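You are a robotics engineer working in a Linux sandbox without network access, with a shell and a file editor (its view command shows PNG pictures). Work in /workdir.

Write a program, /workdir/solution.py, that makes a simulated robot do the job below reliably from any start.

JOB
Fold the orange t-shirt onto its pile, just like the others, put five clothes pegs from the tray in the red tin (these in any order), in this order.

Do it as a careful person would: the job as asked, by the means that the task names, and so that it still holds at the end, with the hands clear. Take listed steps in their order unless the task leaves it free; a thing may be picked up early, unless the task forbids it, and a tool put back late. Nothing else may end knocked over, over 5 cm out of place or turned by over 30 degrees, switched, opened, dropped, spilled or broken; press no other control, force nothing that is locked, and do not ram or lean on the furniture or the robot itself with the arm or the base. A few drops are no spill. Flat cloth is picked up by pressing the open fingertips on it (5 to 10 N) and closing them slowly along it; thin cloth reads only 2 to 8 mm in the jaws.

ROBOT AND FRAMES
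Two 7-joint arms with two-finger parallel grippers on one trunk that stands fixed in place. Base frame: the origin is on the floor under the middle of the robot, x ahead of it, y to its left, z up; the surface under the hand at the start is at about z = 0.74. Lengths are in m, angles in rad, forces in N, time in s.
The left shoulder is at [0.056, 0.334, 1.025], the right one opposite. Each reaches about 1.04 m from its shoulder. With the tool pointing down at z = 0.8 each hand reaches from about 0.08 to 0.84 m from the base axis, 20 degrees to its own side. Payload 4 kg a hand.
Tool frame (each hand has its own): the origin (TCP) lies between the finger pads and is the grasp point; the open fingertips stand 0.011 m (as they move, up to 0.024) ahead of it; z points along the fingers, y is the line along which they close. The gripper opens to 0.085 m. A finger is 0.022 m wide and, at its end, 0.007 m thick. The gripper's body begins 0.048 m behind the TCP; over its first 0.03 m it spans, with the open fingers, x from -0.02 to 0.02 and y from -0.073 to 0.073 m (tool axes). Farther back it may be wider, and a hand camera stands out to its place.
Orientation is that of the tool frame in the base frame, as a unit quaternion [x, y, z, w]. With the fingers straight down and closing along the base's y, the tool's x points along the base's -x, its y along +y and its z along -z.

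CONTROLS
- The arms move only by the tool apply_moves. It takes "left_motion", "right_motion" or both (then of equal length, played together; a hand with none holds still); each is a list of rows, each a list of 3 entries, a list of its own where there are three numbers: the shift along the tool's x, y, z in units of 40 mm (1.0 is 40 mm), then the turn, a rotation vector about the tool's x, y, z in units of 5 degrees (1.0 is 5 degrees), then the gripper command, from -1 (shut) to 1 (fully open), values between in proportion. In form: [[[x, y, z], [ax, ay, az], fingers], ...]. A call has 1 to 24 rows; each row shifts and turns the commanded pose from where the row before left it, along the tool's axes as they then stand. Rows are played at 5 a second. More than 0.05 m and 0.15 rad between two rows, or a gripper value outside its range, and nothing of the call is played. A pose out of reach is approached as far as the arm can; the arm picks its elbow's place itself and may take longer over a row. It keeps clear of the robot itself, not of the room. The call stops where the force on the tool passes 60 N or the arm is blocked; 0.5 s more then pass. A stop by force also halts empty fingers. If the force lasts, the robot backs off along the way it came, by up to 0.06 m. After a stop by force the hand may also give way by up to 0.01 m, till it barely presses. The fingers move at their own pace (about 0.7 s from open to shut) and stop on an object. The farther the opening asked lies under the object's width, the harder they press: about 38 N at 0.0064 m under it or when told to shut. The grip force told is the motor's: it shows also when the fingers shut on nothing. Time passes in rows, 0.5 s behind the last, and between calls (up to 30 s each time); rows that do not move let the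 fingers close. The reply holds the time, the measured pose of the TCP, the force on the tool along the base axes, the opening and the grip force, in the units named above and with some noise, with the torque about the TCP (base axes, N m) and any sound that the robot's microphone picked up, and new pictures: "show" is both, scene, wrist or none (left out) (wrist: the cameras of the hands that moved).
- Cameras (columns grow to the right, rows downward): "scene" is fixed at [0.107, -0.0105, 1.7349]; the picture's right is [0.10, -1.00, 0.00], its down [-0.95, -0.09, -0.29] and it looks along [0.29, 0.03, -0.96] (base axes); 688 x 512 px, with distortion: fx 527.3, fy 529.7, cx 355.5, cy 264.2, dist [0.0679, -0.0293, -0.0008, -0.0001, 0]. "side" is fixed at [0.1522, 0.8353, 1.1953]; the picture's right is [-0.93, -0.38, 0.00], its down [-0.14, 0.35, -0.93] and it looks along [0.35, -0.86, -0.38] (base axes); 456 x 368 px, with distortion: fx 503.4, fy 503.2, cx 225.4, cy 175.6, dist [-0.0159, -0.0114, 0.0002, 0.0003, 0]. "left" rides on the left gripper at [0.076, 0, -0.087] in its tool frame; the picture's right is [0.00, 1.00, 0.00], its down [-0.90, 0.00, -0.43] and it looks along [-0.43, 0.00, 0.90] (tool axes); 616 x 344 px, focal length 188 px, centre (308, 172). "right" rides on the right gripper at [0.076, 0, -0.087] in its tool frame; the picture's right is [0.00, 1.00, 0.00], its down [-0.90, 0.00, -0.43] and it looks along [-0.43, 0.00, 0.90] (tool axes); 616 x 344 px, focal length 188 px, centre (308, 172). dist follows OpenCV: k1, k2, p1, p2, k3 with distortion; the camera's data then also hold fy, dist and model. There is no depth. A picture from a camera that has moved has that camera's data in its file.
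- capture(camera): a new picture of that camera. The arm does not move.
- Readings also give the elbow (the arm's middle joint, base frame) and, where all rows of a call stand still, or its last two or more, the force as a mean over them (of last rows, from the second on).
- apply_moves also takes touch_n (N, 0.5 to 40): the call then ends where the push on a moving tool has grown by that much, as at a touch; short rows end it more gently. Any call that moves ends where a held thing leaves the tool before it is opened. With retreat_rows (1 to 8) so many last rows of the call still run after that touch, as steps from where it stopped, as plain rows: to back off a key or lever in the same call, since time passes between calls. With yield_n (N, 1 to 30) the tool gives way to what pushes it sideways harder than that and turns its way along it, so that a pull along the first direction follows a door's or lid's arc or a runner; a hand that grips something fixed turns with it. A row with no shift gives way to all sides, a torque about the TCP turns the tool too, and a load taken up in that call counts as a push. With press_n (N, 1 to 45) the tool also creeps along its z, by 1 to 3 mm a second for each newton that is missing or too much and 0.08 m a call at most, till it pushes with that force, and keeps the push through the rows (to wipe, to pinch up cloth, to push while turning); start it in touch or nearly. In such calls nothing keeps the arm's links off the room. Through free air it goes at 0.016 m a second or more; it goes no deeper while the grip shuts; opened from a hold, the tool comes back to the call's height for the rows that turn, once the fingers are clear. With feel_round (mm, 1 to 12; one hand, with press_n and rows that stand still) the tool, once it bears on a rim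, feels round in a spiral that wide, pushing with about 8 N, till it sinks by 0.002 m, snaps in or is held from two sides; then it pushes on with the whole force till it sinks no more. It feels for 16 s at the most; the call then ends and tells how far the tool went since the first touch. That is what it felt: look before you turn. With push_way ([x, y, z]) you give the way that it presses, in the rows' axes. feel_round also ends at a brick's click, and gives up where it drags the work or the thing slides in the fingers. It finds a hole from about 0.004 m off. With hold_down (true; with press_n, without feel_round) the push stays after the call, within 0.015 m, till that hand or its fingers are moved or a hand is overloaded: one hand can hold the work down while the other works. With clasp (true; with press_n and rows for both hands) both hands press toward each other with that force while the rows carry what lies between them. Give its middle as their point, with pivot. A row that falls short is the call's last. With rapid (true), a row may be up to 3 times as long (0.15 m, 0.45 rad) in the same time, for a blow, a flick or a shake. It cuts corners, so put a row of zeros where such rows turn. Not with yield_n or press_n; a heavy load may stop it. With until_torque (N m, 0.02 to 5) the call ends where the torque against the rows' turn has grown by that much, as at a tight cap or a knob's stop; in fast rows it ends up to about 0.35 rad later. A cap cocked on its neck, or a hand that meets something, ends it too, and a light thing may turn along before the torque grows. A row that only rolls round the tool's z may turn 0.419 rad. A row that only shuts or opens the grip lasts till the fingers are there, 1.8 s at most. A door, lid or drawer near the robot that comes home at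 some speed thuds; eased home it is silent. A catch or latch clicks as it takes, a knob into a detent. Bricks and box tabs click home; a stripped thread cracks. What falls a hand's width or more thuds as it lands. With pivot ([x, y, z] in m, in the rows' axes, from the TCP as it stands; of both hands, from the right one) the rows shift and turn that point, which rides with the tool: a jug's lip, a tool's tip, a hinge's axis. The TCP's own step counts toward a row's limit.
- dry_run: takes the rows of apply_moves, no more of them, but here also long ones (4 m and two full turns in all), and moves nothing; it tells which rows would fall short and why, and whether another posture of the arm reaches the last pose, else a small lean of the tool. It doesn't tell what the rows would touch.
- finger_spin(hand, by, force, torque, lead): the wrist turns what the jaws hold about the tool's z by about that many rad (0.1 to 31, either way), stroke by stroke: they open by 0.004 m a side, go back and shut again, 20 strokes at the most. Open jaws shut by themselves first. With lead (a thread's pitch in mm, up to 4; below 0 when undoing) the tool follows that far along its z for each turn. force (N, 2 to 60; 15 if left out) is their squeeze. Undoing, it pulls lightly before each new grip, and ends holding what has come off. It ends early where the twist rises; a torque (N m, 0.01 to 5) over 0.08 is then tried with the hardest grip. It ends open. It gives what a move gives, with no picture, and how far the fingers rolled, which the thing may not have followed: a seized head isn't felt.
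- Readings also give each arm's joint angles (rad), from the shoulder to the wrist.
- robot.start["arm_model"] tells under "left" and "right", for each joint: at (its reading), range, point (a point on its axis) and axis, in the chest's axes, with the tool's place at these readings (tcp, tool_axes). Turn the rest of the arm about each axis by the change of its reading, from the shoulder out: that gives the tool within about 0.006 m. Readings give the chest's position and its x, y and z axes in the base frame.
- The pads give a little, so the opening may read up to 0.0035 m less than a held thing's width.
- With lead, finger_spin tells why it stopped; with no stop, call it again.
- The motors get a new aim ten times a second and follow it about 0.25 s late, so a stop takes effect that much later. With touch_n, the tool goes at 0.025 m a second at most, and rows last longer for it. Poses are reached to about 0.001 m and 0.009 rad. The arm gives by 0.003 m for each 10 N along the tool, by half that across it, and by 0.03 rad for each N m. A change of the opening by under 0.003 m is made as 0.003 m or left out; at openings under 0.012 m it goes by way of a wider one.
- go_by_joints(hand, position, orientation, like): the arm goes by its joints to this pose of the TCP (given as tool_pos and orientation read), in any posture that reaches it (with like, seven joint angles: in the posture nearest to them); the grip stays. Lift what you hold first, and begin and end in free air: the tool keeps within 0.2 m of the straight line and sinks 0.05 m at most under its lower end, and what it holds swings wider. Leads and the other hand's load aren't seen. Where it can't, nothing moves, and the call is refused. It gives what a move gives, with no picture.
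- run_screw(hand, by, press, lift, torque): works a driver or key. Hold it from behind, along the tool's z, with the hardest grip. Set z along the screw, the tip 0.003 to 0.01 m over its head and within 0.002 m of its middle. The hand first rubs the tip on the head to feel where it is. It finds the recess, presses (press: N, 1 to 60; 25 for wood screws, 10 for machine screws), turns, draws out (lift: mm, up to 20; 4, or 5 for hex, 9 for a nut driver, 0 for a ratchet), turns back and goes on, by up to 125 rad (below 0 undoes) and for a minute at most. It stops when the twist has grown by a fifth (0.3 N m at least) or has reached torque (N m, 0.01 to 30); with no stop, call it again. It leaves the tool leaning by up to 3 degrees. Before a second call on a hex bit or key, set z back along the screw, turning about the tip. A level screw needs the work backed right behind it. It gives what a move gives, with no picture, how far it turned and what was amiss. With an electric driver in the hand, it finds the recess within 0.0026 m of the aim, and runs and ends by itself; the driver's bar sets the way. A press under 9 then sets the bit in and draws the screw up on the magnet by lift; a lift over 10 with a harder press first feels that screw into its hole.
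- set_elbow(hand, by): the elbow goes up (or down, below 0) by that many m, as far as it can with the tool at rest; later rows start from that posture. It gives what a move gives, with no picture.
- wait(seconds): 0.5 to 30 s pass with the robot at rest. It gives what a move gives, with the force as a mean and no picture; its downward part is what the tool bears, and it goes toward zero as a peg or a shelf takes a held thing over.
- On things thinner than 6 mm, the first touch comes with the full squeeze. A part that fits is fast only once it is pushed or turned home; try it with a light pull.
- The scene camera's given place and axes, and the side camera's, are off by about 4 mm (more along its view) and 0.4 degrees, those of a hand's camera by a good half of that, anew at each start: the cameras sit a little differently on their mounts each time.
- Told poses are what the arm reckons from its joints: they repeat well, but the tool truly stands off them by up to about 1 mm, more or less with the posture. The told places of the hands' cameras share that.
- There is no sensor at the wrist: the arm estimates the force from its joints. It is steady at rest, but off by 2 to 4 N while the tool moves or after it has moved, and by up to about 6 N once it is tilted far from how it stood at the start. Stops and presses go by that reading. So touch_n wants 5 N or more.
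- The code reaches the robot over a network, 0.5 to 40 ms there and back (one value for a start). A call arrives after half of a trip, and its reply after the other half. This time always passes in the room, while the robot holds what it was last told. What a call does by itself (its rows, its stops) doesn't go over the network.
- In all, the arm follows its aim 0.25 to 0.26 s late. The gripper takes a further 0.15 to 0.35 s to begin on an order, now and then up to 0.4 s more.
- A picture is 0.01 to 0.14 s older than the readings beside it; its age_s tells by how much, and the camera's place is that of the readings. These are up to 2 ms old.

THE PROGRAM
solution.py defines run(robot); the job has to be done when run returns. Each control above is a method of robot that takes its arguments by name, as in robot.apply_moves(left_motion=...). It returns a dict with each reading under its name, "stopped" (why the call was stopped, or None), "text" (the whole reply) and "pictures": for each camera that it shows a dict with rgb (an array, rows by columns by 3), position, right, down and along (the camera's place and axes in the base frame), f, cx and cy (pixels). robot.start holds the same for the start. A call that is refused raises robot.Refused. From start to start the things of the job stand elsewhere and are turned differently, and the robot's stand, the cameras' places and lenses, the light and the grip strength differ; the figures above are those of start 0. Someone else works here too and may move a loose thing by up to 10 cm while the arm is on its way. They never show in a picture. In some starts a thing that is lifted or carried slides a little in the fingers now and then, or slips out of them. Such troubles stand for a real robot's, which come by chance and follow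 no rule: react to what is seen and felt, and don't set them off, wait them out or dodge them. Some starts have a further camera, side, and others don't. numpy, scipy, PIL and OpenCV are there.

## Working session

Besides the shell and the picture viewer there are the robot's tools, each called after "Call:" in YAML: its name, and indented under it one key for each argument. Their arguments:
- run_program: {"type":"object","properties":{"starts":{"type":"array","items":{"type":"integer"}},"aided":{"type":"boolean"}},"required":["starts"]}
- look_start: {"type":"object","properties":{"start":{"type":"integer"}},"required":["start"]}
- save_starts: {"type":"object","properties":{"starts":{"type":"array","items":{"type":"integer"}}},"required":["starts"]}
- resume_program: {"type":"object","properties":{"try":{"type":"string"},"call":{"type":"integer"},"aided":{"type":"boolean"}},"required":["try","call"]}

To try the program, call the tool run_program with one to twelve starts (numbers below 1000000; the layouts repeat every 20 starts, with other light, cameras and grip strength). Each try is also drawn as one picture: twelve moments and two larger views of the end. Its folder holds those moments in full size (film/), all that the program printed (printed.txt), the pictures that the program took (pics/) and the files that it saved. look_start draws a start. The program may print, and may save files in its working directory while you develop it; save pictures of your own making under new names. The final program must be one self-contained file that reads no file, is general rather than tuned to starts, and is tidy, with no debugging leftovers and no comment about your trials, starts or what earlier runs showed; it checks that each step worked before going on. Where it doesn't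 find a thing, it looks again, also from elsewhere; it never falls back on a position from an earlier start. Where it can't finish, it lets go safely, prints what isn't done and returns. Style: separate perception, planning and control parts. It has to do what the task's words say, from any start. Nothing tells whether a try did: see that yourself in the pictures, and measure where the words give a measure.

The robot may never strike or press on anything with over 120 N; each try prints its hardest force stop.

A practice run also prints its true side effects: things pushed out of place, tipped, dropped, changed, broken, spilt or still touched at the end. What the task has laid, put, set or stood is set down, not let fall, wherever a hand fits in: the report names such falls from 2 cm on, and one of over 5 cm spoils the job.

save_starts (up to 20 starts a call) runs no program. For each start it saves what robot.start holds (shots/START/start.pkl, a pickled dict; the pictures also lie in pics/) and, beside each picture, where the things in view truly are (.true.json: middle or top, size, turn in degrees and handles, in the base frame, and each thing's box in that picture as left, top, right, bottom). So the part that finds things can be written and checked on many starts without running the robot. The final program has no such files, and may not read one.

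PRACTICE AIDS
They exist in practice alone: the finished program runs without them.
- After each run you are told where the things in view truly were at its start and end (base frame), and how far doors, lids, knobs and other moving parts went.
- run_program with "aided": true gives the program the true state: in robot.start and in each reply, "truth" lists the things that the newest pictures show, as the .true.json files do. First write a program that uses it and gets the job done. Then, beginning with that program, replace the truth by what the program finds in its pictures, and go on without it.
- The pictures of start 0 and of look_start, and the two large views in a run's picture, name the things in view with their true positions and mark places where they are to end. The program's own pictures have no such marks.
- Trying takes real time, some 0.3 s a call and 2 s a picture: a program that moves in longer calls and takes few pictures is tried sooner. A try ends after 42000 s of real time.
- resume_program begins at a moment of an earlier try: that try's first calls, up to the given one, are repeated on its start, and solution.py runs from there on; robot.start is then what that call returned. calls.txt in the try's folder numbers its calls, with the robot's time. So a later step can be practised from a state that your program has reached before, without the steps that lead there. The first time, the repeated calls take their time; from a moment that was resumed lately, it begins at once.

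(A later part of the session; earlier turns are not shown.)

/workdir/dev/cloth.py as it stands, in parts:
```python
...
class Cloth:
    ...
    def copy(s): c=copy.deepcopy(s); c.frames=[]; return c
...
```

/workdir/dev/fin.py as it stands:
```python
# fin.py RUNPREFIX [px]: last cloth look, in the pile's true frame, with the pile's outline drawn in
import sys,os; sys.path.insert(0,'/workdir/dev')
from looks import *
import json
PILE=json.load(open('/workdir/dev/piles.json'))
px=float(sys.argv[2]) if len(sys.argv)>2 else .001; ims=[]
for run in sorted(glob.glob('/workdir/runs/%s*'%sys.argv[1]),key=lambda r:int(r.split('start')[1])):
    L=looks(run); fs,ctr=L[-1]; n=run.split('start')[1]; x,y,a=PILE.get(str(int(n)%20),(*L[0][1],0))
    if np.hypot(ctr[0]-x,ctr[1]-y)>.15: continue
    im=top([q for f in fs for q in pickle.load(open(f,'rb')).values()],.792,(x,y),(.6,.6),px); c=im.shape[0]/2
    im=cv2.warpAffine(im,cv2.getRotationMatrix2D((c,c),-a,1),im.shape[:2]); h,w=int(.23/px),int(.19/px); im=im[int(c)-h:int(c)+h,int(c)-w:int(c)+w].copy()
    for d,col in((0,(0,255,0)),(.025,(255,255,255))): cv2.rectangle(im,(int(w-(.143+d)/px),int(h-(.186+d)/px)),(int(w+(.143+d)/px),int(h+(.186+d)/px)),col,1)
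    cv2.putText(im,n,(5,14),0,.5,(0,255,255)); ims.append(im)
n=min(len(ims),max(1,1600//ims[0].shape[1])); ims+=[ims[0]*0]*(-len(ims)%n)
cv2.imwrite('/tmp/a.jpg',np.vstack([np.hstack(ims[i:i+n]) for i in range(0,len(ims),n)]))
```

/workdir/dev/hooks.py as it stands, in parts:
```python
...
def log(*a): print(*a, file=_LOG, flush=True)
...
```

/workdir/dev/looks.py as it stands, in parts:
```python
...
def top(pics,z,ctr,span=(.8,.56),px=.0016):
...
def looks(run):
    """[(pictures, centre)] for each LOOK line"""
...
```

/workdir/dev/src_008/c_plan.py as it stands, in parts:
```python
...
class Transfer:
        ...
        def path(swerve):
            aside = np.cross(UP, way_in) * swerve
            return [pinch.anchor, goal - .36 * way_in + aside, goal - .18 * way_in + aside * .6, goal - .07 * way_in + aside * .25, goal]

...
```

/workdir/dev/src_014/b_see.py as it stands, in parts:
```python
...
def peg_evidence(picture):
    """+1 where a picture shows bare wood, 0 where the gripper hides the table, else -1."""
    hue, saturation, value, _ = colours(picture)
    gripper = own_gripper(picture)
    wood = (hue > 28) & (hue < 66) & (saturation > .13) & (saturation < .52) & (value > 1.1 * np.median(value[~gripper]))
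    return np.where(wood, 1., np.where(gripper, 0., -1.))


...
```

Call:
run_program:
  starts: [60,61,62,63,65,68,69,70,74,76,77,78]
  aided: true

```text
start 60: the program ran to its end; ended at 336 s after 213 calls; force stops 0; side effects: none; picture: runs/015_start60/film.png
truly, at the start (base frame, m): orange t-shirt middle [0.6, -0.2, 0.742], its own corners (two of the hem, then the upper outer ends) [[0.233, -0.449, 0.742], [0.233, 0.049, 0.742], [0.782, 0.162, 0.741], [0.782, -0.562, 0.741]], the middle of its top edge [0.913, -0.2, 0.742], 100% lying open; clothes peg middle [0.431, 0.166, 0.752], turned -70.0 degrees; peg tin top [0.295, 0.132, 0.744], turned -82.0 degrees; clothes peg middle [0.545, 0.201, 0.752], turned -68.0 degrees; clothes peg middle [0.584, 0.213, 0.752], turned -76.0 degrees; clothes peg middle [0.469, 0.178, 0.752], turned -77.0 degrees; clothes peg middle [0.507, 0.19, 0.752], turned -71.0 degrees; tray middle [0.507, 0.19, 0.748], turned -73.0 degrees; red tin middle [0.295, 0.132, 0.762], turned -82.0 degrees
truly, at the end (base frame, m): orange t-shirt middle [0.449, -0.672, 0.793], its own corners (two of the hem, then the upper outer ends) [[0.571, -0.646, 0.785], [0.567, -0.711, 0.794], [0.502, -0.634, 0.797], [0.402, -0.707, 0.784]], the middle of its top edge [0.644, -0.675, 0.781], 27% lying open; clothes peg middle [0.266, 0.124, 0.752], turned -82.0 degrees; peg tin top [0.297, 0.132, 0.744], turned -81.0 degrees; clothes peg middle [0.333, 0.132, 0.752], turned -80.0 degrees; clothes peg middle [0.3, 0.128, 0.752], turned -80.0 degrees; clothes peg middle [0.305, 0.116, 0.768], turned 10.0 degrees; clothes peg middle [0.299, 0.152, 0.768], turned 8.0 degrees; tray middle [0.507, 0.19, 0.748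], turned -73.0 degrees; folded orange t-shirt middle [0.472, -0.662, 0.769], turned -87.0 degrees; folded orange t-shirt middle [0.467, -0.668, 0.75], turned -89.0 degrees; red tin middle [0.297, 0.132, 0.762], turned -81.0 degrees

start 61: the program ran to its end; ended at 337 s after 221 calls; force stops 0; side effects: none; picture: runs/015_start61/film.png
truly, at the start (base frame, m): orange t-shirt middle [0.65, -0.2, 0.742], its own corners (two of the hem, then the upper outer ends) [[0.283, -0.449, 0.742], [0.283, 0.049, 0.742], [0.832, 0.162, 0.741], [0.832, -0.562, 0.741]], the middle of its top edge [0.963, -0.2, 0.742], 100% lying open; clothes peg middle [0.505, 0.19, 0.752], turned -84.0 degrees; peg tin top [0.358, 0.191, 0.744], turned -63.0 degrees; clothes peg middle [0.625, 0.197, 0.752], turned -82.0 degrees; clothes peg middle [0.665, 0.199, 0.752], turned -90.0 degrees; clothes peg middle [0.585, 0.195, 0.752], turned -85.0 degrees; clothes peg middle [0.545, 0.192, 0.752], turned -91.0 degrees; red tin middle [0.358, 0.191, 0.762], turned -63.0 degrees; tray middle [0.585, 0.195, 0.748], turned -87.0 degrees
truly, at the end (base frame, m): orange t-shirt middle [0.446, -0.617, 0.792], its own corners (two of the hem, then the upper outer ends) [[0.568, -0.536, 0.798], [0.554, -0.681, 0.793], [0.486, -0.574, 0.789], [0.428, -0.53, 0.8]], the middle of its top edge [0.638, -0.644, 0.781], 30% lying open; clothes peg middle [0.331, 0.172, 0.752], turned -64.0 degrees; peg tin top [0.359, 0.191, 0.744], turned -63.0 degrees; clothes peg middle [0.391, 0.204, 0.752], turned -63.0 degrees; clothes peg middle [0.361, 0.187, 0.752], turned -63.0 degrees; clothes peg middle [0.372, 0.177, 0.768], turned 26.0 degrees; clothes peg middle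 [0.355, 0.21, 0.768], turned 27.0 degrees; tray middle [0.584, 0.194, 0.748], turned -87.0 degrees; red tin middle [0.359, 0.191, 0.762], turned -63.0 degrees; folded orange t-shirt middle [0.459, -0.625, 0.769], turned -91.0 degrees; folded orange t-shirt middle [0.455, -0.63, 0.75], turned -93.0 degrees

start 62: the program ran to its end; ended at 344 s after 213 calls; force stops 0; side effects: none; picture: runs/015_start62/film.png
truly, at the start (base frame, m): orange t-shirt middle [0.6, -0.2, 0.742], its own corners (two of the hem, then the upper outer ends) [[0.233, -0.449, 0.742], [0.233, 0.049, 0.742], [0.782, 0.162, 0.741], [0.783, -0.562, 0.741]], the middle of its top edge [0.913, -0.2, 0.742], 100% lying open; clothes peg middle [0.482, 0.202, 0.752], turned -87.0 degrees; peg tin top [0.357, 0.234, 0.744], turned -77.0 degrees; clothes peg middle [0.602, 0.202, 0.752], turned -85.0 degrees; clothes peg middle [0.642, 0.202, 0.752], turned -93.0 degrees; clothes peg middle [0.522, 0.202, 0.752], turned -94.0 degrees; clothes peg middle [0.562, 0.202, 0.752], turned -88.0 degrees; red tin middle [0.357, 0.234, 0.762], turned -77.0 degrees; tray middle [0.562, 0.202, 0.748], turned -90.0 degrees
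truly, at the end (base frame, m): orange t-shirt middle [0.463, -0.696, 0.792], its own corners (two of the hem, then the upper outer ends) [[0.577, -0.618, 0.796], [0.568, -0.764, 0.79], [0.515, -0.644, 0.808], [0.445, -0.638, 0.797]], the middle of its top edge [0.655, -0.71, 0.781], 29% lying open; clothes peg middle [0.327, 0.222, 0.752], turned -77.0 degrees; peg tin top [0.357, 0.235, 0.744], turned -78.0 degrees; clothes peg middle [0.392, 0.236, 0.752], turned -78.0 degrees; clothes peg middle [0.36, 0.228, 0.752], turned -78.0 degrees; clothes peg middle [0.369, 0.22, 0.768], turned 12.0 degrees; clothes peg middle [0.362, 0.255, 0.768], turned 12.0 degrees; red tin middle [0.357, 0.235, 0.762], turned -78.0 degrees; tray middle [0.566, 0.202, 0.748], turned -90.0 degrees; folded orange t-shirt middle [0.477, -0.704, 0.769], turned -87.0 degrees; folded orange t-shirt middle [0.475, -0.708, 0.75], turned -90.0 degrees

start 63: the program ran to its end; ended at 337 s after 218 calls; force stops 0; side effects: none; picture: runs/015_start63/film.png
truly, at the start (base frame, m): orange t-shirt middle [0.65, -0.25, 0.742], its own corners (two of the hem, then the upper outer ends) [[0.283, -0.499, 0.742], [0.283, -0.001, 0.742], [0.832, 0.112, 0.741], [0.832, -0.612, 0.741]], the middle of its top edge [0.963, -0.25, 0.742], 100% lying open; clothes peg middle [0.602, 0.12, 0.752], turned -93.0 degrees; peg tin top [0.347, 0.129, 0.744], turned -86.0 degrees; clothes peg middle [0.562, 0.125, 0.752], turned -96.0 degrees; clothes peg middle [0.522, 0.131, 0.752], turned -102.0 degrees; clothes peg middle [0.483, 0.136, 0.752], turned -95.0 degrees; clothes peg middle [0.641, 0.115, 0.752], turned -101.0 degrees; tray middle [0.562, 0.125, 0.748],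 turned -98.0 degrees; red tin middle [0.347, 0.129, 0.762], turned -86.0 degrees
truly, at the end (base frame, m): orange t-shirt middle [0.511, -0.741, 0.791], its own corners (two of the hem, then the upper outer ends) [[0.624, -0.661, 0.788], [0.63, -0.826, 0.789], [0.561, -0.691, 0.788], [0.482, -0.674, 0.799]], the middle of its top edge [0.703, -0.743, 0.781], 30% lying open; clothes peg middle [0.317, 0.126, 0.752], turned -88.0 degrees; peg tin top [0.349, 0.129, 0.744], turned -86.0 degrees; clothes peg middle [0.385, 0.131, 0.752], turned -86.0 degrees; clothes peg middle [0.351, 0.126, 0.752], turned -86.0 degrees; clothes peg middle [0.355, 0.113, 0.768], turned 3.0 degrees; clothes peg middle [0.351, 0.149, 0.768], turned 4.0 degrees; folded orange t-shirt middle [0.536, -0.752, 0.769], turned -85.0 degrees; tray middle [0.562, 0.125, 0.748], turned -98.0 degrees; red tin middle [0.349, 0.129, 0.762], turned -86.0 degrees; folded orange t-shirt middle [0.531, -0.758, 0.75], turned -88.0 degrees

start 65: the program ran to its end; ended at 343 s after 217 calls; force stops 0; side effects: none; picture: runs/015_start65/film.png
truly, at the start (base frame, m): orange t-shirt middle [0.6, -0.2, 0.742], its own corners (two of the hem, then the upper outer ends) [[0.233, -0.449, 0.742], [0.233, 0.049, 0.742], [0.782, 0.162, 0.741], [0.782, -0.562, 0.741]], the middle of its top edge [0.913, -0.2, 0.742], 100% lying open; clothes peg middle [0.537, 0.134, 0.752], turned -77.0 degrees; peg tin top [0.29, 0.174, 0.744], turned -92.0 degrees; clothes peg middle [0.498, 0.128, 0.752], turned -80.0 degrees; clothes peg middle [0.458, 0.122, 0.752], turned -86.0 degrees; clothes peg middle [0.419, 0.116, 0.752], turned -79.0 degrees; clothes peg middle [0.577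, 0.139, 0.752], turned -85.0 degrees; tray middle [0.498, 0.128, 0.748], turned -82.0 degrees; red tin middle [0.29, 0.174, 0.762], turned -92.0 degrees
truly, at the end (base frame, m): orange t-shirt middle [0.404, -0.659, 0.792], its own corners (two of the hem, then the upper outer ends) [[0.522, -0.592, 0.792], [0.53, -0.715, 0.788], [0.462, -0.629, 0.806], [0.374, -0.63, 0.784]], the middle of its top edge [0.596, -0.663, 0.781], 29% lying open; clothes peg middle [0.259, 0.167, 0.752], turned -93.0 degrees; peg tin top [0.291, 0.174, 0.744], turned -92.0 degrees; clothes peg middle [0.326, 0.164, 0.752], turned -93.0 degrees; clothes peg middle [0.293, 0.167, 0.752], turned -93.0 degrees; clothes peg middle [0.296, 0.156, 0.768], turned 0.0 degrees; clothes peg middle [0.296, 0.193, 0.768], turned -3.0 degrees; tray middle [0.499, 0.128, 0.748], turned -82.0 degrees; folded orange t-shirt middle [0.417, -0.654, 0.769], turned -85.0 degrees; red tin middle [0.291, 0.174, 0.762], turned -92.0 degrees; folded orange t-shirt middle [0.412, -0.66, 0.75], turned -88.0 degrees

start 68: the program ran to its end; ended at 313 s after 211 calls; force stops 0; side effects: none; picture: runs/015_start68/film.png
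truly, at the start (base frame, m): orange t-shirt middle [0.6, -0.1, 0.742], its own corners (two of the hem, then the upper outer ends) [[0.233, -0.349, 0.742], [0.233, 0.149, 0.742], [0.782, 0.262, 0.741], [0.782, -0.462, 0.741]], the middle of its top edge [0.913, -0.1, 0.742], 100% lying open; clothes peg middle [0.609, 0.31, 0.752], turned -82.0 degrees; peg tin top [0.291, 0.273, 0.744], turned -106.0 degrees; clothes peg middle [0.492, 0.288, 0.752], turned -83.0 degrees; clothes peg middle [0.57, 0.303, 0.752], turned -74.0 degrees; clothes peg middle [0.452, 0.28, 0.752], turned -76.0 degrees; clothes peg middle [0.531, 0.295, 0.752], turned -77.0 degrees; tray middle [0.531, 0.295, 0.748], turned -79.0 degrees; red tin middle [0.291, 0.273, 0.762], turned -106.0 degrees
truly, at the end (base frame, m): orange t-shirt middle [0.437, -0.538, 0.792], its own corners (two of the hem, then the upper outer ends) [[0.541, -0.508, 0.787], [0.554, -0.618, 0.795], [0.496, -0.49, 0.796], [0.424, -0.45, 0.796]], the middle of its top edge [0.624, -0.566, 0.781], 29% lying open; clothes peg middle [0.264, 0.275, 0.752], turned -105.0 degrees; peg tin top [0.295, 0.272, 0.744], turned -106.0 degrees; clothes peg middle [0.33, 0.258, 0.752], turned -105.0 degrees; clothes peg middle [0.295, 0.268, 0.752], turned -104.0 degrees; clothes peg middle [0.297, 0.251, 0.768], turned -15.0 degrees; clothes peg middle [0.306, 0.288, 0.768], turned -15.0 degrees; tray middle [0.531, 0.295, 0.748], turned -79.0 degrees; red tin middle [0.295, 0.272, 0.762], turned -106.0 degrees; folded orange t-shirt middle [0.446, -0.543, 0.769], turned -87.0 degrees; folded orange t-shirt middle [0.44, -0.549, 0.75], turned -90.0 degrees

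start 69: the program ran to its end; ended at 346 s after 225 calls; force stops 0; side effects: none; picture: runs/015_start69/film.png
truly, at the start (base frame, m): orange t-shirt middle [0.6, -0.2, 0.742], its own corners (two of the hem, then the upper outer ends) [[0.233, -0.449, 0.742], [0.233, 0.049, 0.742], [0.782, 0.162, 0.741], [0.782, -0.562, 0.741]], the middle of its top edge [0.913, -0.2, 0.742], 100% lying open; clothes peg middle [0.452, 0.162, 0.752], turned -103.0 degrees; peg tin top [0.292, 0.192, 0.744], turned -96.0 degrees; clothes peg middle [0.571, 0.145, 0.752], turned -102.0 degrees; clothes peg middle [0.492, 0.156, 0.752], turned -97.0 degrees; clothes peg middle [0.412, 0.168, 0.752], turned -96.0 degrees; clothes peg middle [0.531, 0.151, 0.752], turned -94.0 degrees; tray middle [0.492, 0.156, 0.748], turned -99.0 degrees; red tin middle [0.292, 0.192, 0.762], turned -96.0 degrees
truly, at the end (base frame, m): orange t-shirt middle [0.454, -0.67, 0.792], its own corners (two of the hem, then the upper outer ends) [[0.576, -0.618, 0.791], [0.572, -0.725, 0.794], [0.499, -0.645, 0.795], [0.487, -0.647, 0.784]], the middle of its top edge [0.634, -0.691, 0.781], 29% lying open; clothes peg middle [0.258, 0.186, 0.752], turned -96.0 degrees; peg tin top [0.292, 0.192, 0.744], turned -96.0 degrees; clothes peg middle [0.325, 0.18, 0.752], turned -95.0 degrees; clothes peg middle [0.291, 0.182, 0.752], turned -95.0 degrees; clothes peg middle [0.3, 0.171, 0.768], turned -6.0 degrees; clothes peg middle [0.302, 0.207, 0.768], turned -7.0 degrees; tray middle [0.491, 0.157, 0.748], turned -99.0 degrees; red tin middle [0.292, 0.192, 0.762], turned -96.0 degrees; folded orange t-shirt middle [0.468, -0.681, 0.769], turned -91.0 degrees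; folded orange t-shirt middle [0.463, -0.687, 0.75], turned -93.0 degrees

start 70: the program ran to its end; ended at 336 s after 210 calls; force stops 0; side effects: none; picture: runs/015_start70/film.png
truly, at the start (base frame, m): orange t-shirt middle [0.6, -0.15, 0.742], its own corners (two of the hem, then the upper outer ends) [[0.233, -0.399, 0.742], [0.233, 0.099, 0.742], [0.782, 0.212, 0.741], [0.782, -0.512, 0.741]], the middle of its top edge [0.913, -0.15, 0.742], 100% lying open; clothes peg middle [0.443, 0.231, 0.752], turned -91.0 degrees; peg tin top [0.306, 0.19, 0.744], turned -97.0 degrees; clothes peg middle [0.562, 0.223, 0.752], turned -89.0 degrees; clothes peg middle [0.602, 0.22, 0.752], turned -97.0 degrees; clothes peg middle [0.483, 0.229, 0.752], turned -98.0 degrees; clothes peg middle [0.523, 0.226, 0.752], turned -92.0 degrees; tray middle [0.523, 0.226, 0.748], turned -94.0 degrees; red tin middle [0.306, 0.19, 0.762], turned -97.0 degrees
truly, at the end (base frame, m): orange t-shirt middle [0.399, -0.599, 0.791], its own corners (two of the hem, then the upper outer ends) [[0.511, -0.522, 0.792], [0.499, -0.659, 0.788], [0.466, -0.553, 0.799], [0.398, -0.537, 0.799]], the middle of its top edge [0.597, -0.611, 0.781], 31% lying open; clothes peg middle [0.278, 0.188, 0.752], turned -96.0 degrees; peg tin top [0.309, 0.189, 0.744], turned -97.0 degrees; clothes peg middle [0.345, 0.185, 0.752], turned -95.0 degrees; clothes peg middle [0.312, 0.186, 0.752], turned -95.0 degrees; clothes peg middle [0.312, 0.171, 0.768], turned -5.0 degrees; clothes peg middle [0.316, 0.209, 0.768], turned -6.0 degrees; tray middle [0.522, 0.226, 0.748], turned -94.0 degrees; red tin middle [0.309, 0.189, 0.762], turned -97.0 degrees

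start 74: the program ran to its end; ended at 333 s after 216 calls; force stops 0; side effects: none; picture: runs/015_start74/film.png
truly, at the start (base frame, m): orange t-shirt middle [0.7, -0.2, 0.742], its own corners (two of the hem, then the upper outer ends) [[0.333, -0.449, 0.742], [0.333, 0.049, 0.742], [0.882, 0.162, 0.741], [0.882, -0.562, 0.741]], the middle of its top edge [1.013, -0.2, 0.742], 100% lying open; clothes peg middle [0.649, 0.16, 0.752], turned -87.0 degrees; peg tin top [0.399, 0.134, 0.744], turned -91.0 degrees; clothes peg middle [0.569, 0.163, 0.752], turned -96.0 degrees; clothes peg middle [0.688, 0.158, 0.752], turned -95.0 degrees; clothes peg middle [0.529, 0.165, 0.752], turned -89.0 degrees; clothes peg middle [0.609, 0.161, 0.752], turned -90.0 degrees; red tin middle [0.399, 0.134, 0.762], turned -91.0 degrees; tray middle [0.609, 0.161, 0.748], turned -92.0 degrees
truly, at the end (base frame, m): orange t-shirt middle [0.518, -0.677, 0.792], its own corners (two of the hem, then the upper outer ends) [[0.608, -0.579, 0.791], [0.639, -0.714, 0.787], [0.541, -0.657, 0.784], [0.485, -0.607, 0.799]], the middle of its top edge [0.713, -0.642, 0.781], 30% lying open; clothes peg middle [0.359, 0.127, 0.752], turned -89.0 degrees; peg tin top [0.398, 0.134, 0.744], turned -91.0 degrees; clothes peg middle [0.426, 0.128, 0.752], turned -90.0 degrees; clothes peg middle [0.393, 0.124, 0.752], turned -90.0 degrees; clothes peg middle [0.406, 0.113, 0.768], turned 0.0 degrees; clothes peg middle [0.404, 0.149, 0.768], turned -1.0 degrees; red tin middle [0.398, 0.134, 0.762], turned -91.0 degrees; tray middle [0.609, 0.161, 0.748], turned -92.0 degrees; folded orange t-shirt middle [0.548, -0.688, 0.769], turned -80.0 degrees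; folded orange t-shirt middle [0.544, -0.695, 0.75], turned -83.0 degrees

start 76: the program ran to its end; ended at 342 s after 226 calls; force stops 0; side effects: none; picture: runs/015_start76/film.png
truly, at the start (base frame, m): orange t-shirt middle [0.65, -0.25, 0.742], its own corners (two of the hem, then the upper outer ends) [[0.283, -0.499, 0.742], [0.283, -0.001, 0.742], [0.832, 0.112, 0.741], [0.832, -0.612, 0.741]], the middle of its top edge [0.963, -0.25, 0.742], 100% lying open; clothes peg middle [0.613, 0.159, 0.752], turned -76.0 degrees; peg tin top [0.337, 0.098, 0.744], turned -93.0 degrees; clothes peg middle [0.494, 0.14, 0.752], turned -78.0 degrees; clothes peg middle [0.652, 0.166, 0.752], turned -84.0 degrees; clothes peg middle [0.573, 0.153, 0.752], turned -79.0 degrees; clothes peg middle [0.534, 0.146, 0.752], turned -85.0 degrees; tray middle [0.573, 0.153, 0.748], turned -81.0 degrees; red tin middle [0.337, 0.098, 0.762], turned -93.0 degrees
truly, at the end (base frame, m): orange t-shirt middle [0.484, -0.733, 0.791], its own corners (two of the hem, then the upper outer ends) [[0.596, -0.657, 0.792], [0.615, -0.783, 0.79], [0.549, -0.677, 0.799], [0.482, -0.659, 0.79]], the middle of its top edge [0.673, -0.745, 0.781], 30% lying open; clothes peg middle [0.31, 0.096, 0.752], turned -92.0 degrees; peg tin top [0.341, 0.097, 0.744], turned -93.0 degrees; clothes peg middle [0.377, 0.091, 0.752], turned -93.0 degrees; clothes peg middle [0.344, 0.095, 0.752], turned -93.0 degrees; clothes peg middle [0.346, 0.082, 0.768], turned -2.0 degrees; clothes peg middle [0.346, 0.118, 0.768], turned -2.0 degrees; tray middle [0.572, 0.153, 0.748], turned -81.0 degrees; folded orange t-shirt middle [0.5, -0.739, 0.769], turned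 -84.0 degrees; folded orange t-shirt middle [0.495, -0.745, 0.75], turned -87.0 degrees; red tin middle [0.341, 0.097, 0.762], turned -93.0 degrees

start 77: the program ran to its end; ended at 323 s after 209 calls; force stops 0; side effects: none; picture: runs/015_start77/film.png
truly, at the start (base frame, m): orange t-shirt middle [0.6, -0.25, 0.742], its own corners (two of the hem, then the upper outer ends) [[0.233, -0.499, 0.742], [0.233, -0.001, 0.742], [0.782, 0.112, 0.741], [0.782, -0.612, 0.741]], the middle of its top edge [0.913, -0.25, 0.742], 100% lying open; clothes peg middle [0.541, 0.12, 0.752], turned -100.0 degrees; peg tin top [0.292, 0.107, 0.744], turned -81.0 degrees; clothes peg middle [0.58, 0.11, 0.752], turned -108.0 degrees; clothes peg middle [0.425, 0.151, 0.752], turned -102.0 degrees; clothes peg middle [0.464, 0.141, 0.752], turned -109.0 degrees; clothes peg middle [0.503, 0.13, 0.752], turned -103.0 degrees; tray middle [0.503, 0.13, 0.748], turned -105.0 degrees; red tin middle [0.292, 0.107, 0.762], turned -81.0 degrees
truly, at the end (base frame, m): orange t-shirt middle [0.489, -0.754, 0.791], its own corners (two of the hem, then the upper outer ends) [[0.589, -0.663, 0.794], [0.591, -0.827, 0.789], [0.546, -0.697, 0.792], [0.511, -0.742, 0.784]], the middle of its top edge [0.688, -0.754, 0.781], 30% lying open; clothes peg middle [0.259, 0.097, 0.752], turned -80.0 degrees; peg tin top [0.292, 0.107, 0.744], turned -81.0 degrees; clothes peg middle [0.324, 0.109, 0.752], turned -82.0 degrees; clothes peg middle [0.292, 0.103, 0.752], turned -81.0 degrees; clothes peg middle [0.302, 0.092, 0.768], turned 9.0 degrees; clothes peg middle [0.292, 0.127, 0.768], turned 9.0 degrees; tray middle [0.503, 0.13, 0.748],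 turned -105.0 degrees; folded orange t-shirt middle [0.503, -0.753, 0.769], turned -83.0 degrees; folded orange t-shirt middle [0.498, -0.76, 0.75], turned -85.0 degrees; red tin middle [0.292, 0.107, 0.762], turned -81.0 degrees

start 78: the program ran to its end; ended at 320 s after 204 calls; force stops 0; side effects: none; picture: runs/015_start78/film.png
truly, at the start (base frame, m): orange t-shirt middle [0.7, -0.15, 0.742], its own corners (two of the hem, then the upper outer ends) [[0.333, -0.399, 0.742], [0.333, 0.099, 0.742], [0.882, 0.212, 0.741], [0.882, -0.512, 0.741]], the middle of its top edge [1.013, -0.15, 0.742], 100% lying open; clothes peg middle [0.705, 0.257, 0.752], turned -85.0 degrees; peg tin top [0.424, 0.183, 0.744], turned -92.0 degrees; clothes peg middle [0.625, 0.257, 0.752], turned -94.0 degrees; clothes peg middle [0.665, 0.257, 0.752], turned -88.0 degrees; clothes peg middle [0.745, 0.257, 0.752], turned -93.0 degrees; clothes peg middle [0.585, 0.257, 0.752], turned -87.0 degrees; red tin middle [0.424, 0.183, 0.762], turned -92.0 degrees; tray middle [0.665, 0.257, 0.748], turned -90.0 degrees
truly, at the end (base frame, m): orange t-shirt middle [0.491, -0.583, 0.792], its own corners (two of the hem, then the upper outer ends) [[0.603, -0.486, 0.788], [0.601, -0.655, 0.792], [0.535, -0.535, 0.799], [0.468, -0.525, 0.799]], the middle of its top edge [0.685, -0.592, 0.781], 29% lying open; clothes peg middle [0.397, 0.179, 0.752], turned -89.0 degrees; peg tin top [0.426, 0.183, 0.744], turned -92.0 degrees; clothes peg middle [0.455, 0.176, 0.752], turned -93.0 degrees; clothes peg middle [0.665, 0.257, 0.752], turned -88.0 degrees; clothes peg middle [0.625, 0.257, 0.752], turned -94.0 degrees; clothes peg middle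 [0.705, 0.257, 0.752], turned -85.0 degrees; folded orange t-shirt middle [0.506, -0.593, 0.769], turned -89.0 degrees; folded orange t-shirt middle [0.502, -0.598, 0.75], turned -92.0 degrees; tray middle [0.665, 0.257, 0.748], turned -90.0 degrees; red tin middle [0.426, 0.183, 0.762], turned -92.0 degrees
Not done: put the pegs in the tin (only 2 of the 5 pegs are in the tin).
```

```bash
cd /workdir; python3 dev/fin.py 015 .001; for n in 60 61 62 63 65 68 69 70 74 76 77 78; do echo == $n $(head -1 runs/015_start$n/log.txt | cut -c8-110) bangs $(grep -c '!' runs/015_start$n/log.txt) $(grep 'real=' runs/015_start$n/log.txt | tail -1 | awk '{print $3}') top $(grep truth runs/015_start$n/log.txt | tail -1 | awk '{print $(NF-1)}'); grep '!\|MISS' runs/015_start$n/log.txt | cut -c1-170| head -3; done; sed -n '/SURVEY/,$p' runs/015_start78/log.txt | sed 's/ q=.*//' | cut -c1-200 | sed -n '28,75p'
```

```text
== 60 60 {'lift': 0.2, 'low': 0.1, 'yaw': 70, 'tilt': 15, 'lean': 35, 'bend': 0.035, 'spread': 0.0} bangs 0 real=7306 top 0.823
== 61 61 {'lift': 0.2, 'low': 0.13, 'yaw': 70, 'tilt': 15, 'lean': 35, 'bend': 0.035, 'spread': 0.0} bangs 0 real=7677 top 0.818
== 62 62 {'lift': 0.2, 'low': 0.1, 'yaw': 50, 'tilt': 15, 'lean': 35, 'bend': 0.035, 'spread': 0.0} bangs 0 real=7354 top 0.82
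== 63 63 {'lift': 0.2, 'low': 0.1, 'yaw': 70, 'tilt': 15, 'lean': 35, 'bend': 0.035, 'spread': 0.0} bangs 0 real=7400 top 0.817
== 65 65 {'lift': 0.2, 'low': 0.1, 'yaw': 70, 'tilt': 15, 'lean': 35, 'bend': 0.035, 'spread': 0.01} bangs 0 real=7597 top 0.82
== 68 68 {'lift': 0.2, 'low': 0.13, 'yaw': 70, 'tilt': 15, 'lean': 35, 'bend': 0.035, 'spread': 0.0} bangs 0 real=7351 top 0.815
== 69 69 {'lift': 0.17, 'low': 0.12, 'yaw': 70, 'tilt': 15, 'lean': 35, 'bend': 0.035, 'spread': 0.0} bangs 0 real=7176 top 0.818
== 70 70 {'lift': 0.2, 'low': 0.13, 'yaw': 50, 'tilt': 15, 'lean': 35, 'bend': 0.035, 'spread': 0.01} bangs 0 real=7328 top 0.815
== 74 74 {'lift': 0.2, 'low': 0.1, 'yaw': 50, 'tilt': 15, 'lean': 35, 'bend': 0.035, 'spread': 0.0} bangs 0 real=7273 top 0.819
== 76 76 {'lift': 0.2, 'low': 0.1, 'yaw': 70, 'tilt': 15, 'lean': 35, 'bend': 0.035, 'spread': 0.01} bangs 0 real=7458 top 0.815
== 77 77 {'lift': 0.2, 'low': 0.13, 'yaw': 30, 'tilt': 0, 'lean': 35, 'bend': 0.035, 'spread': 0.0} bangs 0 real=7377 top 0.817
== 78 78 {'lift': 0.2, 'low': 0.1, 'yaw': 70, 'tilt': 15, 'lean': 35, 'bend': 0.035, 'spread': 0.0} bangs 0 real=7522 top 0.82
   tin #50 1/1 (0.423 0.196 87 e -1 13 -1)
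   pegs #50 1/5 (0.625 0.260 84 e -0 3 -2)
survey       t=271.2 real=7367 | l [0.48, 0.172, 0.947] F=[-1.4, 0.2, 0.4] w=0.0852 g=0
   tin #51 1/1 (0.424 0.183 87 e -0 -0 -1)
   pegs #51 1/5 (0.395 0.182 -90 e -0 3 -1)
survey       t=274.5 real=7374 | l [0.48, 0.534, 0.947] F=[-0.7, 1.2, 1.0] w=0.0852 g=0
   tin #52 0/1
   pegs #52 1/5 (0.747 0.267 87 e 2 10 0)
SURVEY inside 1 loose 1
hover        t=278.7 real=7387 | l [0.747, 0.256, 0.801] F=[0.0, 1.5, 0.0] w=0.0280 g=0
   pegs #53 1/5 (0.746 0.259 87 e 1 2 0)
pick         t=280.5 real=7392 | l [0.745, 0.258, 0.802] F=[-0.5, 1.0, 0.2] w=0.0280 g=0
touch_down   t=283.5 real=7403 | l [0.746, 0.258, 0.75] F=[0.2, 1.4, 0.9] w=0.0280 g=0
rise         t=284.2 real=7405 | l [0.746, 0.258, 0.752] F=[-0.8, 1.4, 0.1] w=0.0280 g=0
grip         t=285.4 real=7408 | l [0.746, 0.258, 0.751] F=[-0.6, 1.4, 0.5] w=0.0212 g=0
touch_down   t=286.3 real=7411 | l [0.745, 0.258, 0.744] F=[-2.4, 1.8, 4.9] w=0.0212 g=0
rise         t=287.1 real=7414 | l [0.745, 0.258, 0.744] F=[-1.5, 1.5, 2.8] w=0.0208 g=0
grip         t=289.3 real=7424 | l [0.745, 0.258, 0.744] F=[-1.1, 1.4, 2.5] w=0.0160 g=37
rise         t=290.4 real=7429 | l [0.745, 0.258, 0.8] F=[-0.2, 0.5, -1.0] w=0.0156 g=37
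hover        t=292.5 real=7437 | l [0.453, 0.185, 0.882] F=[0.2, 1.2, 0.1] w=0.0156 g=36
   tin #54 1/1 (0.423 0.181 87 e -1 -2 -1)
place        t=294.7 real=7444 | l [0.452, 0.179, 0.8] F=[1.5, 1.0, -0.4] w=0.0156 g=37
touch_down   t=297.8 real=7455 | l [0.452, 0.179, 0.744] F=[0.0, 1.1, 1.2] w=0.0156 g=37
grip         t=298.9 real=7459 | l [0.452, 0.179, 0.745] F=[-0.3, 1.5, 1.3] w=0.0244 g=0
rise         t=300.0 real=7462 | l [0.453, 0.179, 0.801] F=[0.6, 0.1, 0.1] w=0.0244 g=0
survey       t=301.9 real=7466 | l [0.48, 0.353, 0.947] F=[-1.4, 1.0, 0.9] w=0.0852 g=0
   tin #55 1/1 (0.426 0.184 87 e 0 1 -1)
   pegs #55 1/5 (0.397 0.180 -87 e 0 1 2)
survey       t=303.9 real=7473 | l [0.481, 0.351, 1.067] F=[-0.9, 1.1, 0.0] w=0.0852 g=0
   tin #56 1/1 (0.426 0.187 87 e 0 4 -1)
   pegs #56 2/5 (0.454 0.182 84 e -1 6 -3) (0.397 0.182 -90 e 0 3 -1)
survey       t=306.5 real=7481 | l [0.66, 0.351, 0.947] F=[-1.8, 1.8, 1.3] w=0.0852 g=0
   tin #57 1/1 (0.430 0.193 -3 e 4 10 89)
   pegs #57 1/5 (0.395 0.180 -84 e -2 1 5)
survey       t=309.6 real=7491 | l [0.38, 0.452, 0.986] F=[-1.0, 1.1, 0.1] w=0.0852 g=0
   tin #58 1/1 (0.425 0.196 87 e -1 13 -1)
   pegs #58 2/5 (0.456 0.176 -90 e 1 0 3) (0.396 0.185 87 e -1 6 -4)
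survey       t=313.4 real=7502 | l [0.478, 0.173, 0.947] F=[-0.4, 1.0, -0.1] w=0.0852 g=0
   tin #59 1/1 (0.426 0.183 87 e 0 -0 -1)
   pegs #59 1/5 (0.454 0.180 84 e -1 4 -3)
survey       t=317.3 real=7513 | l [0.483, 0.53, 0.947] F=[-1.9, 1.4, 0.7] w=0.0852 g=0
   tin #60 0/1
   pegs #60 0/5
SURVEY inside 2 loose 0
rise         t=319.6 real=7520 | l [0.482, 0.532, 0.947] F=[-2.1, 0.9, 0.6] w=0.0852 g=0
rise         t=320.4 real=7522 | r [0.38, -0.666, 1.04] F=[1.6, 0.6, 1.4] w=0.0852 g=0
```

View /tmp/a.jpg

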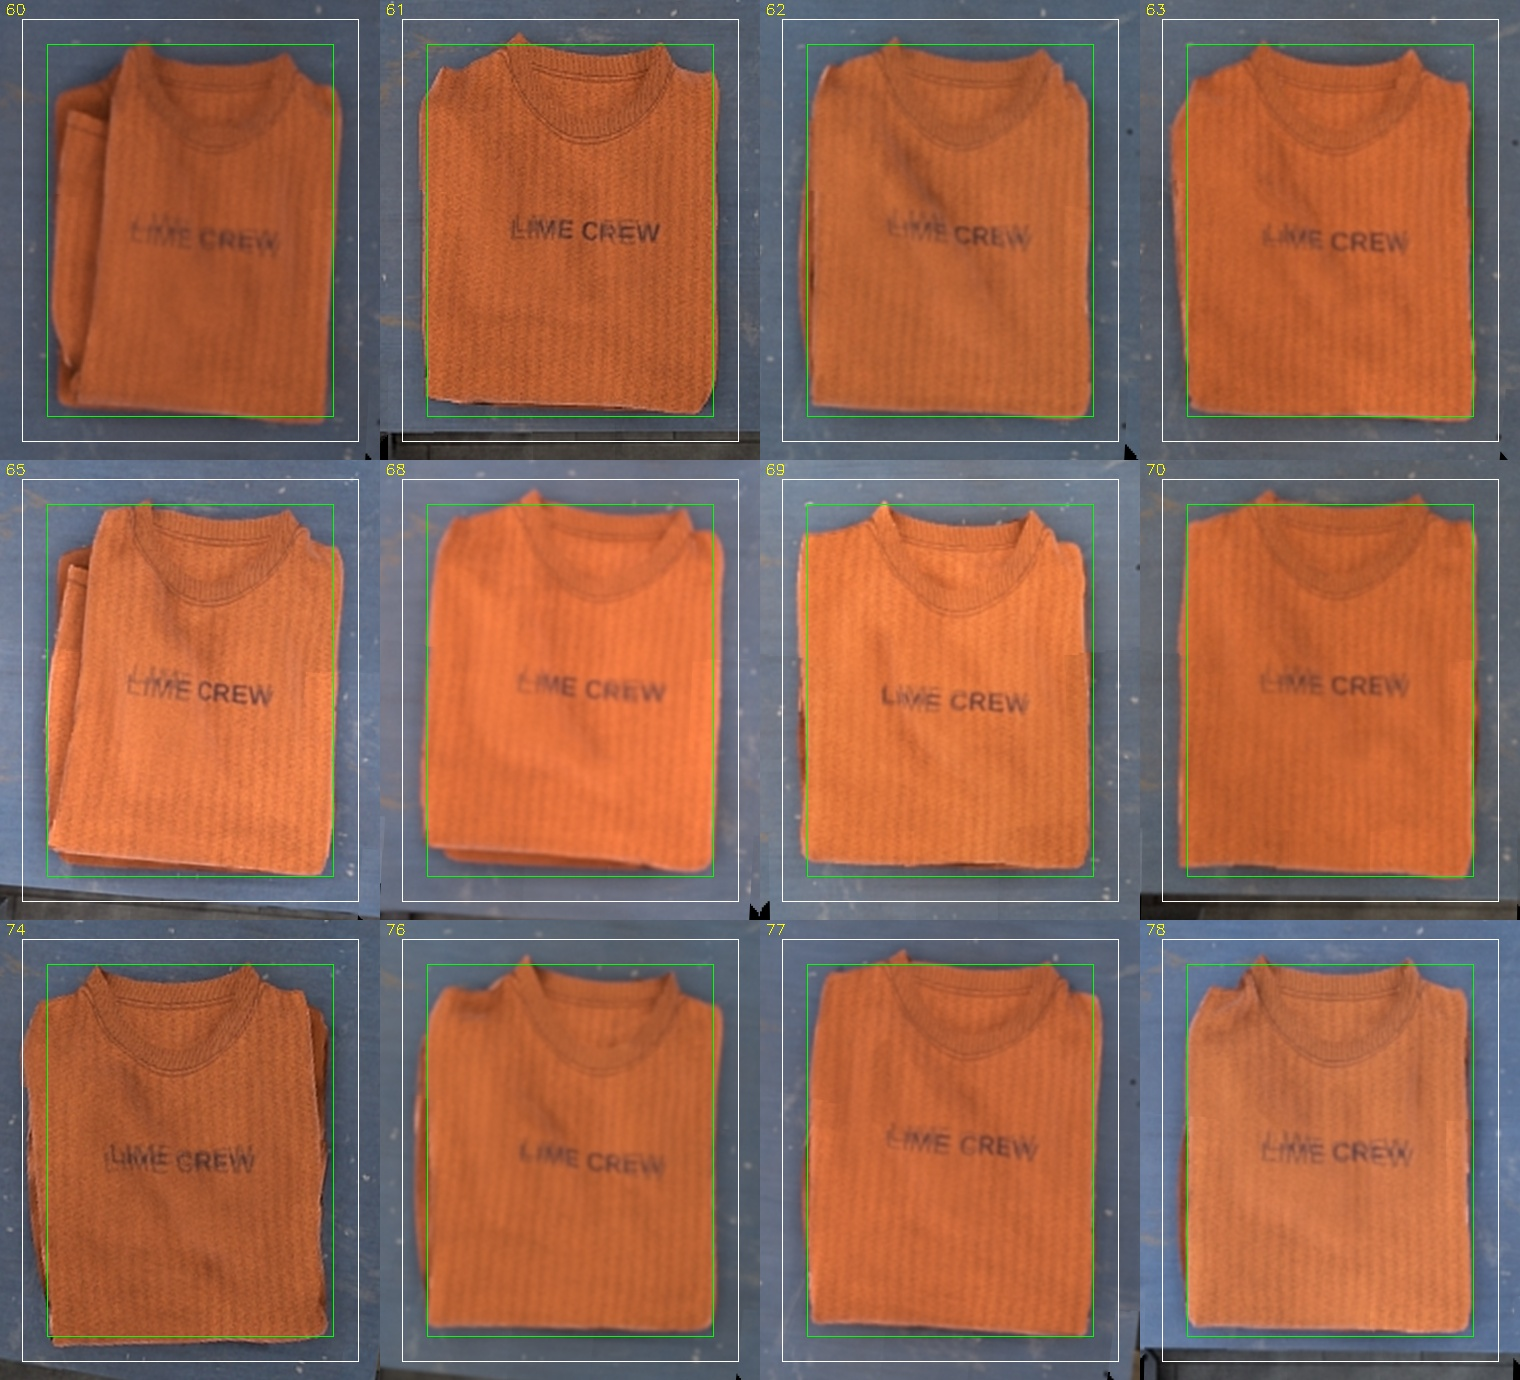

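```bash
cd /workdir; python3 - <<'E'
import sys; sys.path.insert(0,'dev')
from looks import *
A=[];B=[]
for n in (60,61,62,63,65,68,69,70,74,76,77,78):
    L=looks('runs/015_start%d'%n)
    for k,o in((-4,A),(-2,B)):
        fs,ctr=L[k]; im=top([q for f in fs for q in pickle.load(open(f,'rb')).values()],.76,ctr,(.5,.5),.0014); c=im.shape[0]/2
        a=180 if k==-4 else float(re.findall(r'\], (-?\d+)\)',[l for l in open('runs/015_start%d/log.txt'%n) if l.startswith('TOW')][1])[0])
        im=cv2.warpAffine(im,cv2.getRotationMatrix2D((c,c),-a,1),im.shape[:2])[25:-25,45:-45].copy(); cv2.putText(im,str(n),(5,14),0,.5,(0,255,255)); o.append(im)
cv2.imwrite('/tmp/a.jpg',np.vstack([np.hstack(A[:6]),np.hstack(B[:6]),np.hstack(A[6:]),np.hstack(B[6:])]))
exec(open('src/a_head.py').read()+open('src/b_see.py').read())
ims=[]
for k in (55,57,59):
    p=pickle.load(open('runs/015_start78/snap_%02d_peg.pkl'%k,'rb'))['left']
    e=peg_evidence(p); ims.append(np.hstack([p['rgb'][...,::-1],np.repeat(((e+1)*127).astype('u1')[...,None],3,2)]))
cv2.imwrite('/tmp/b.jpg',np.vstack(ims))
E
```

```text
(no output)
```

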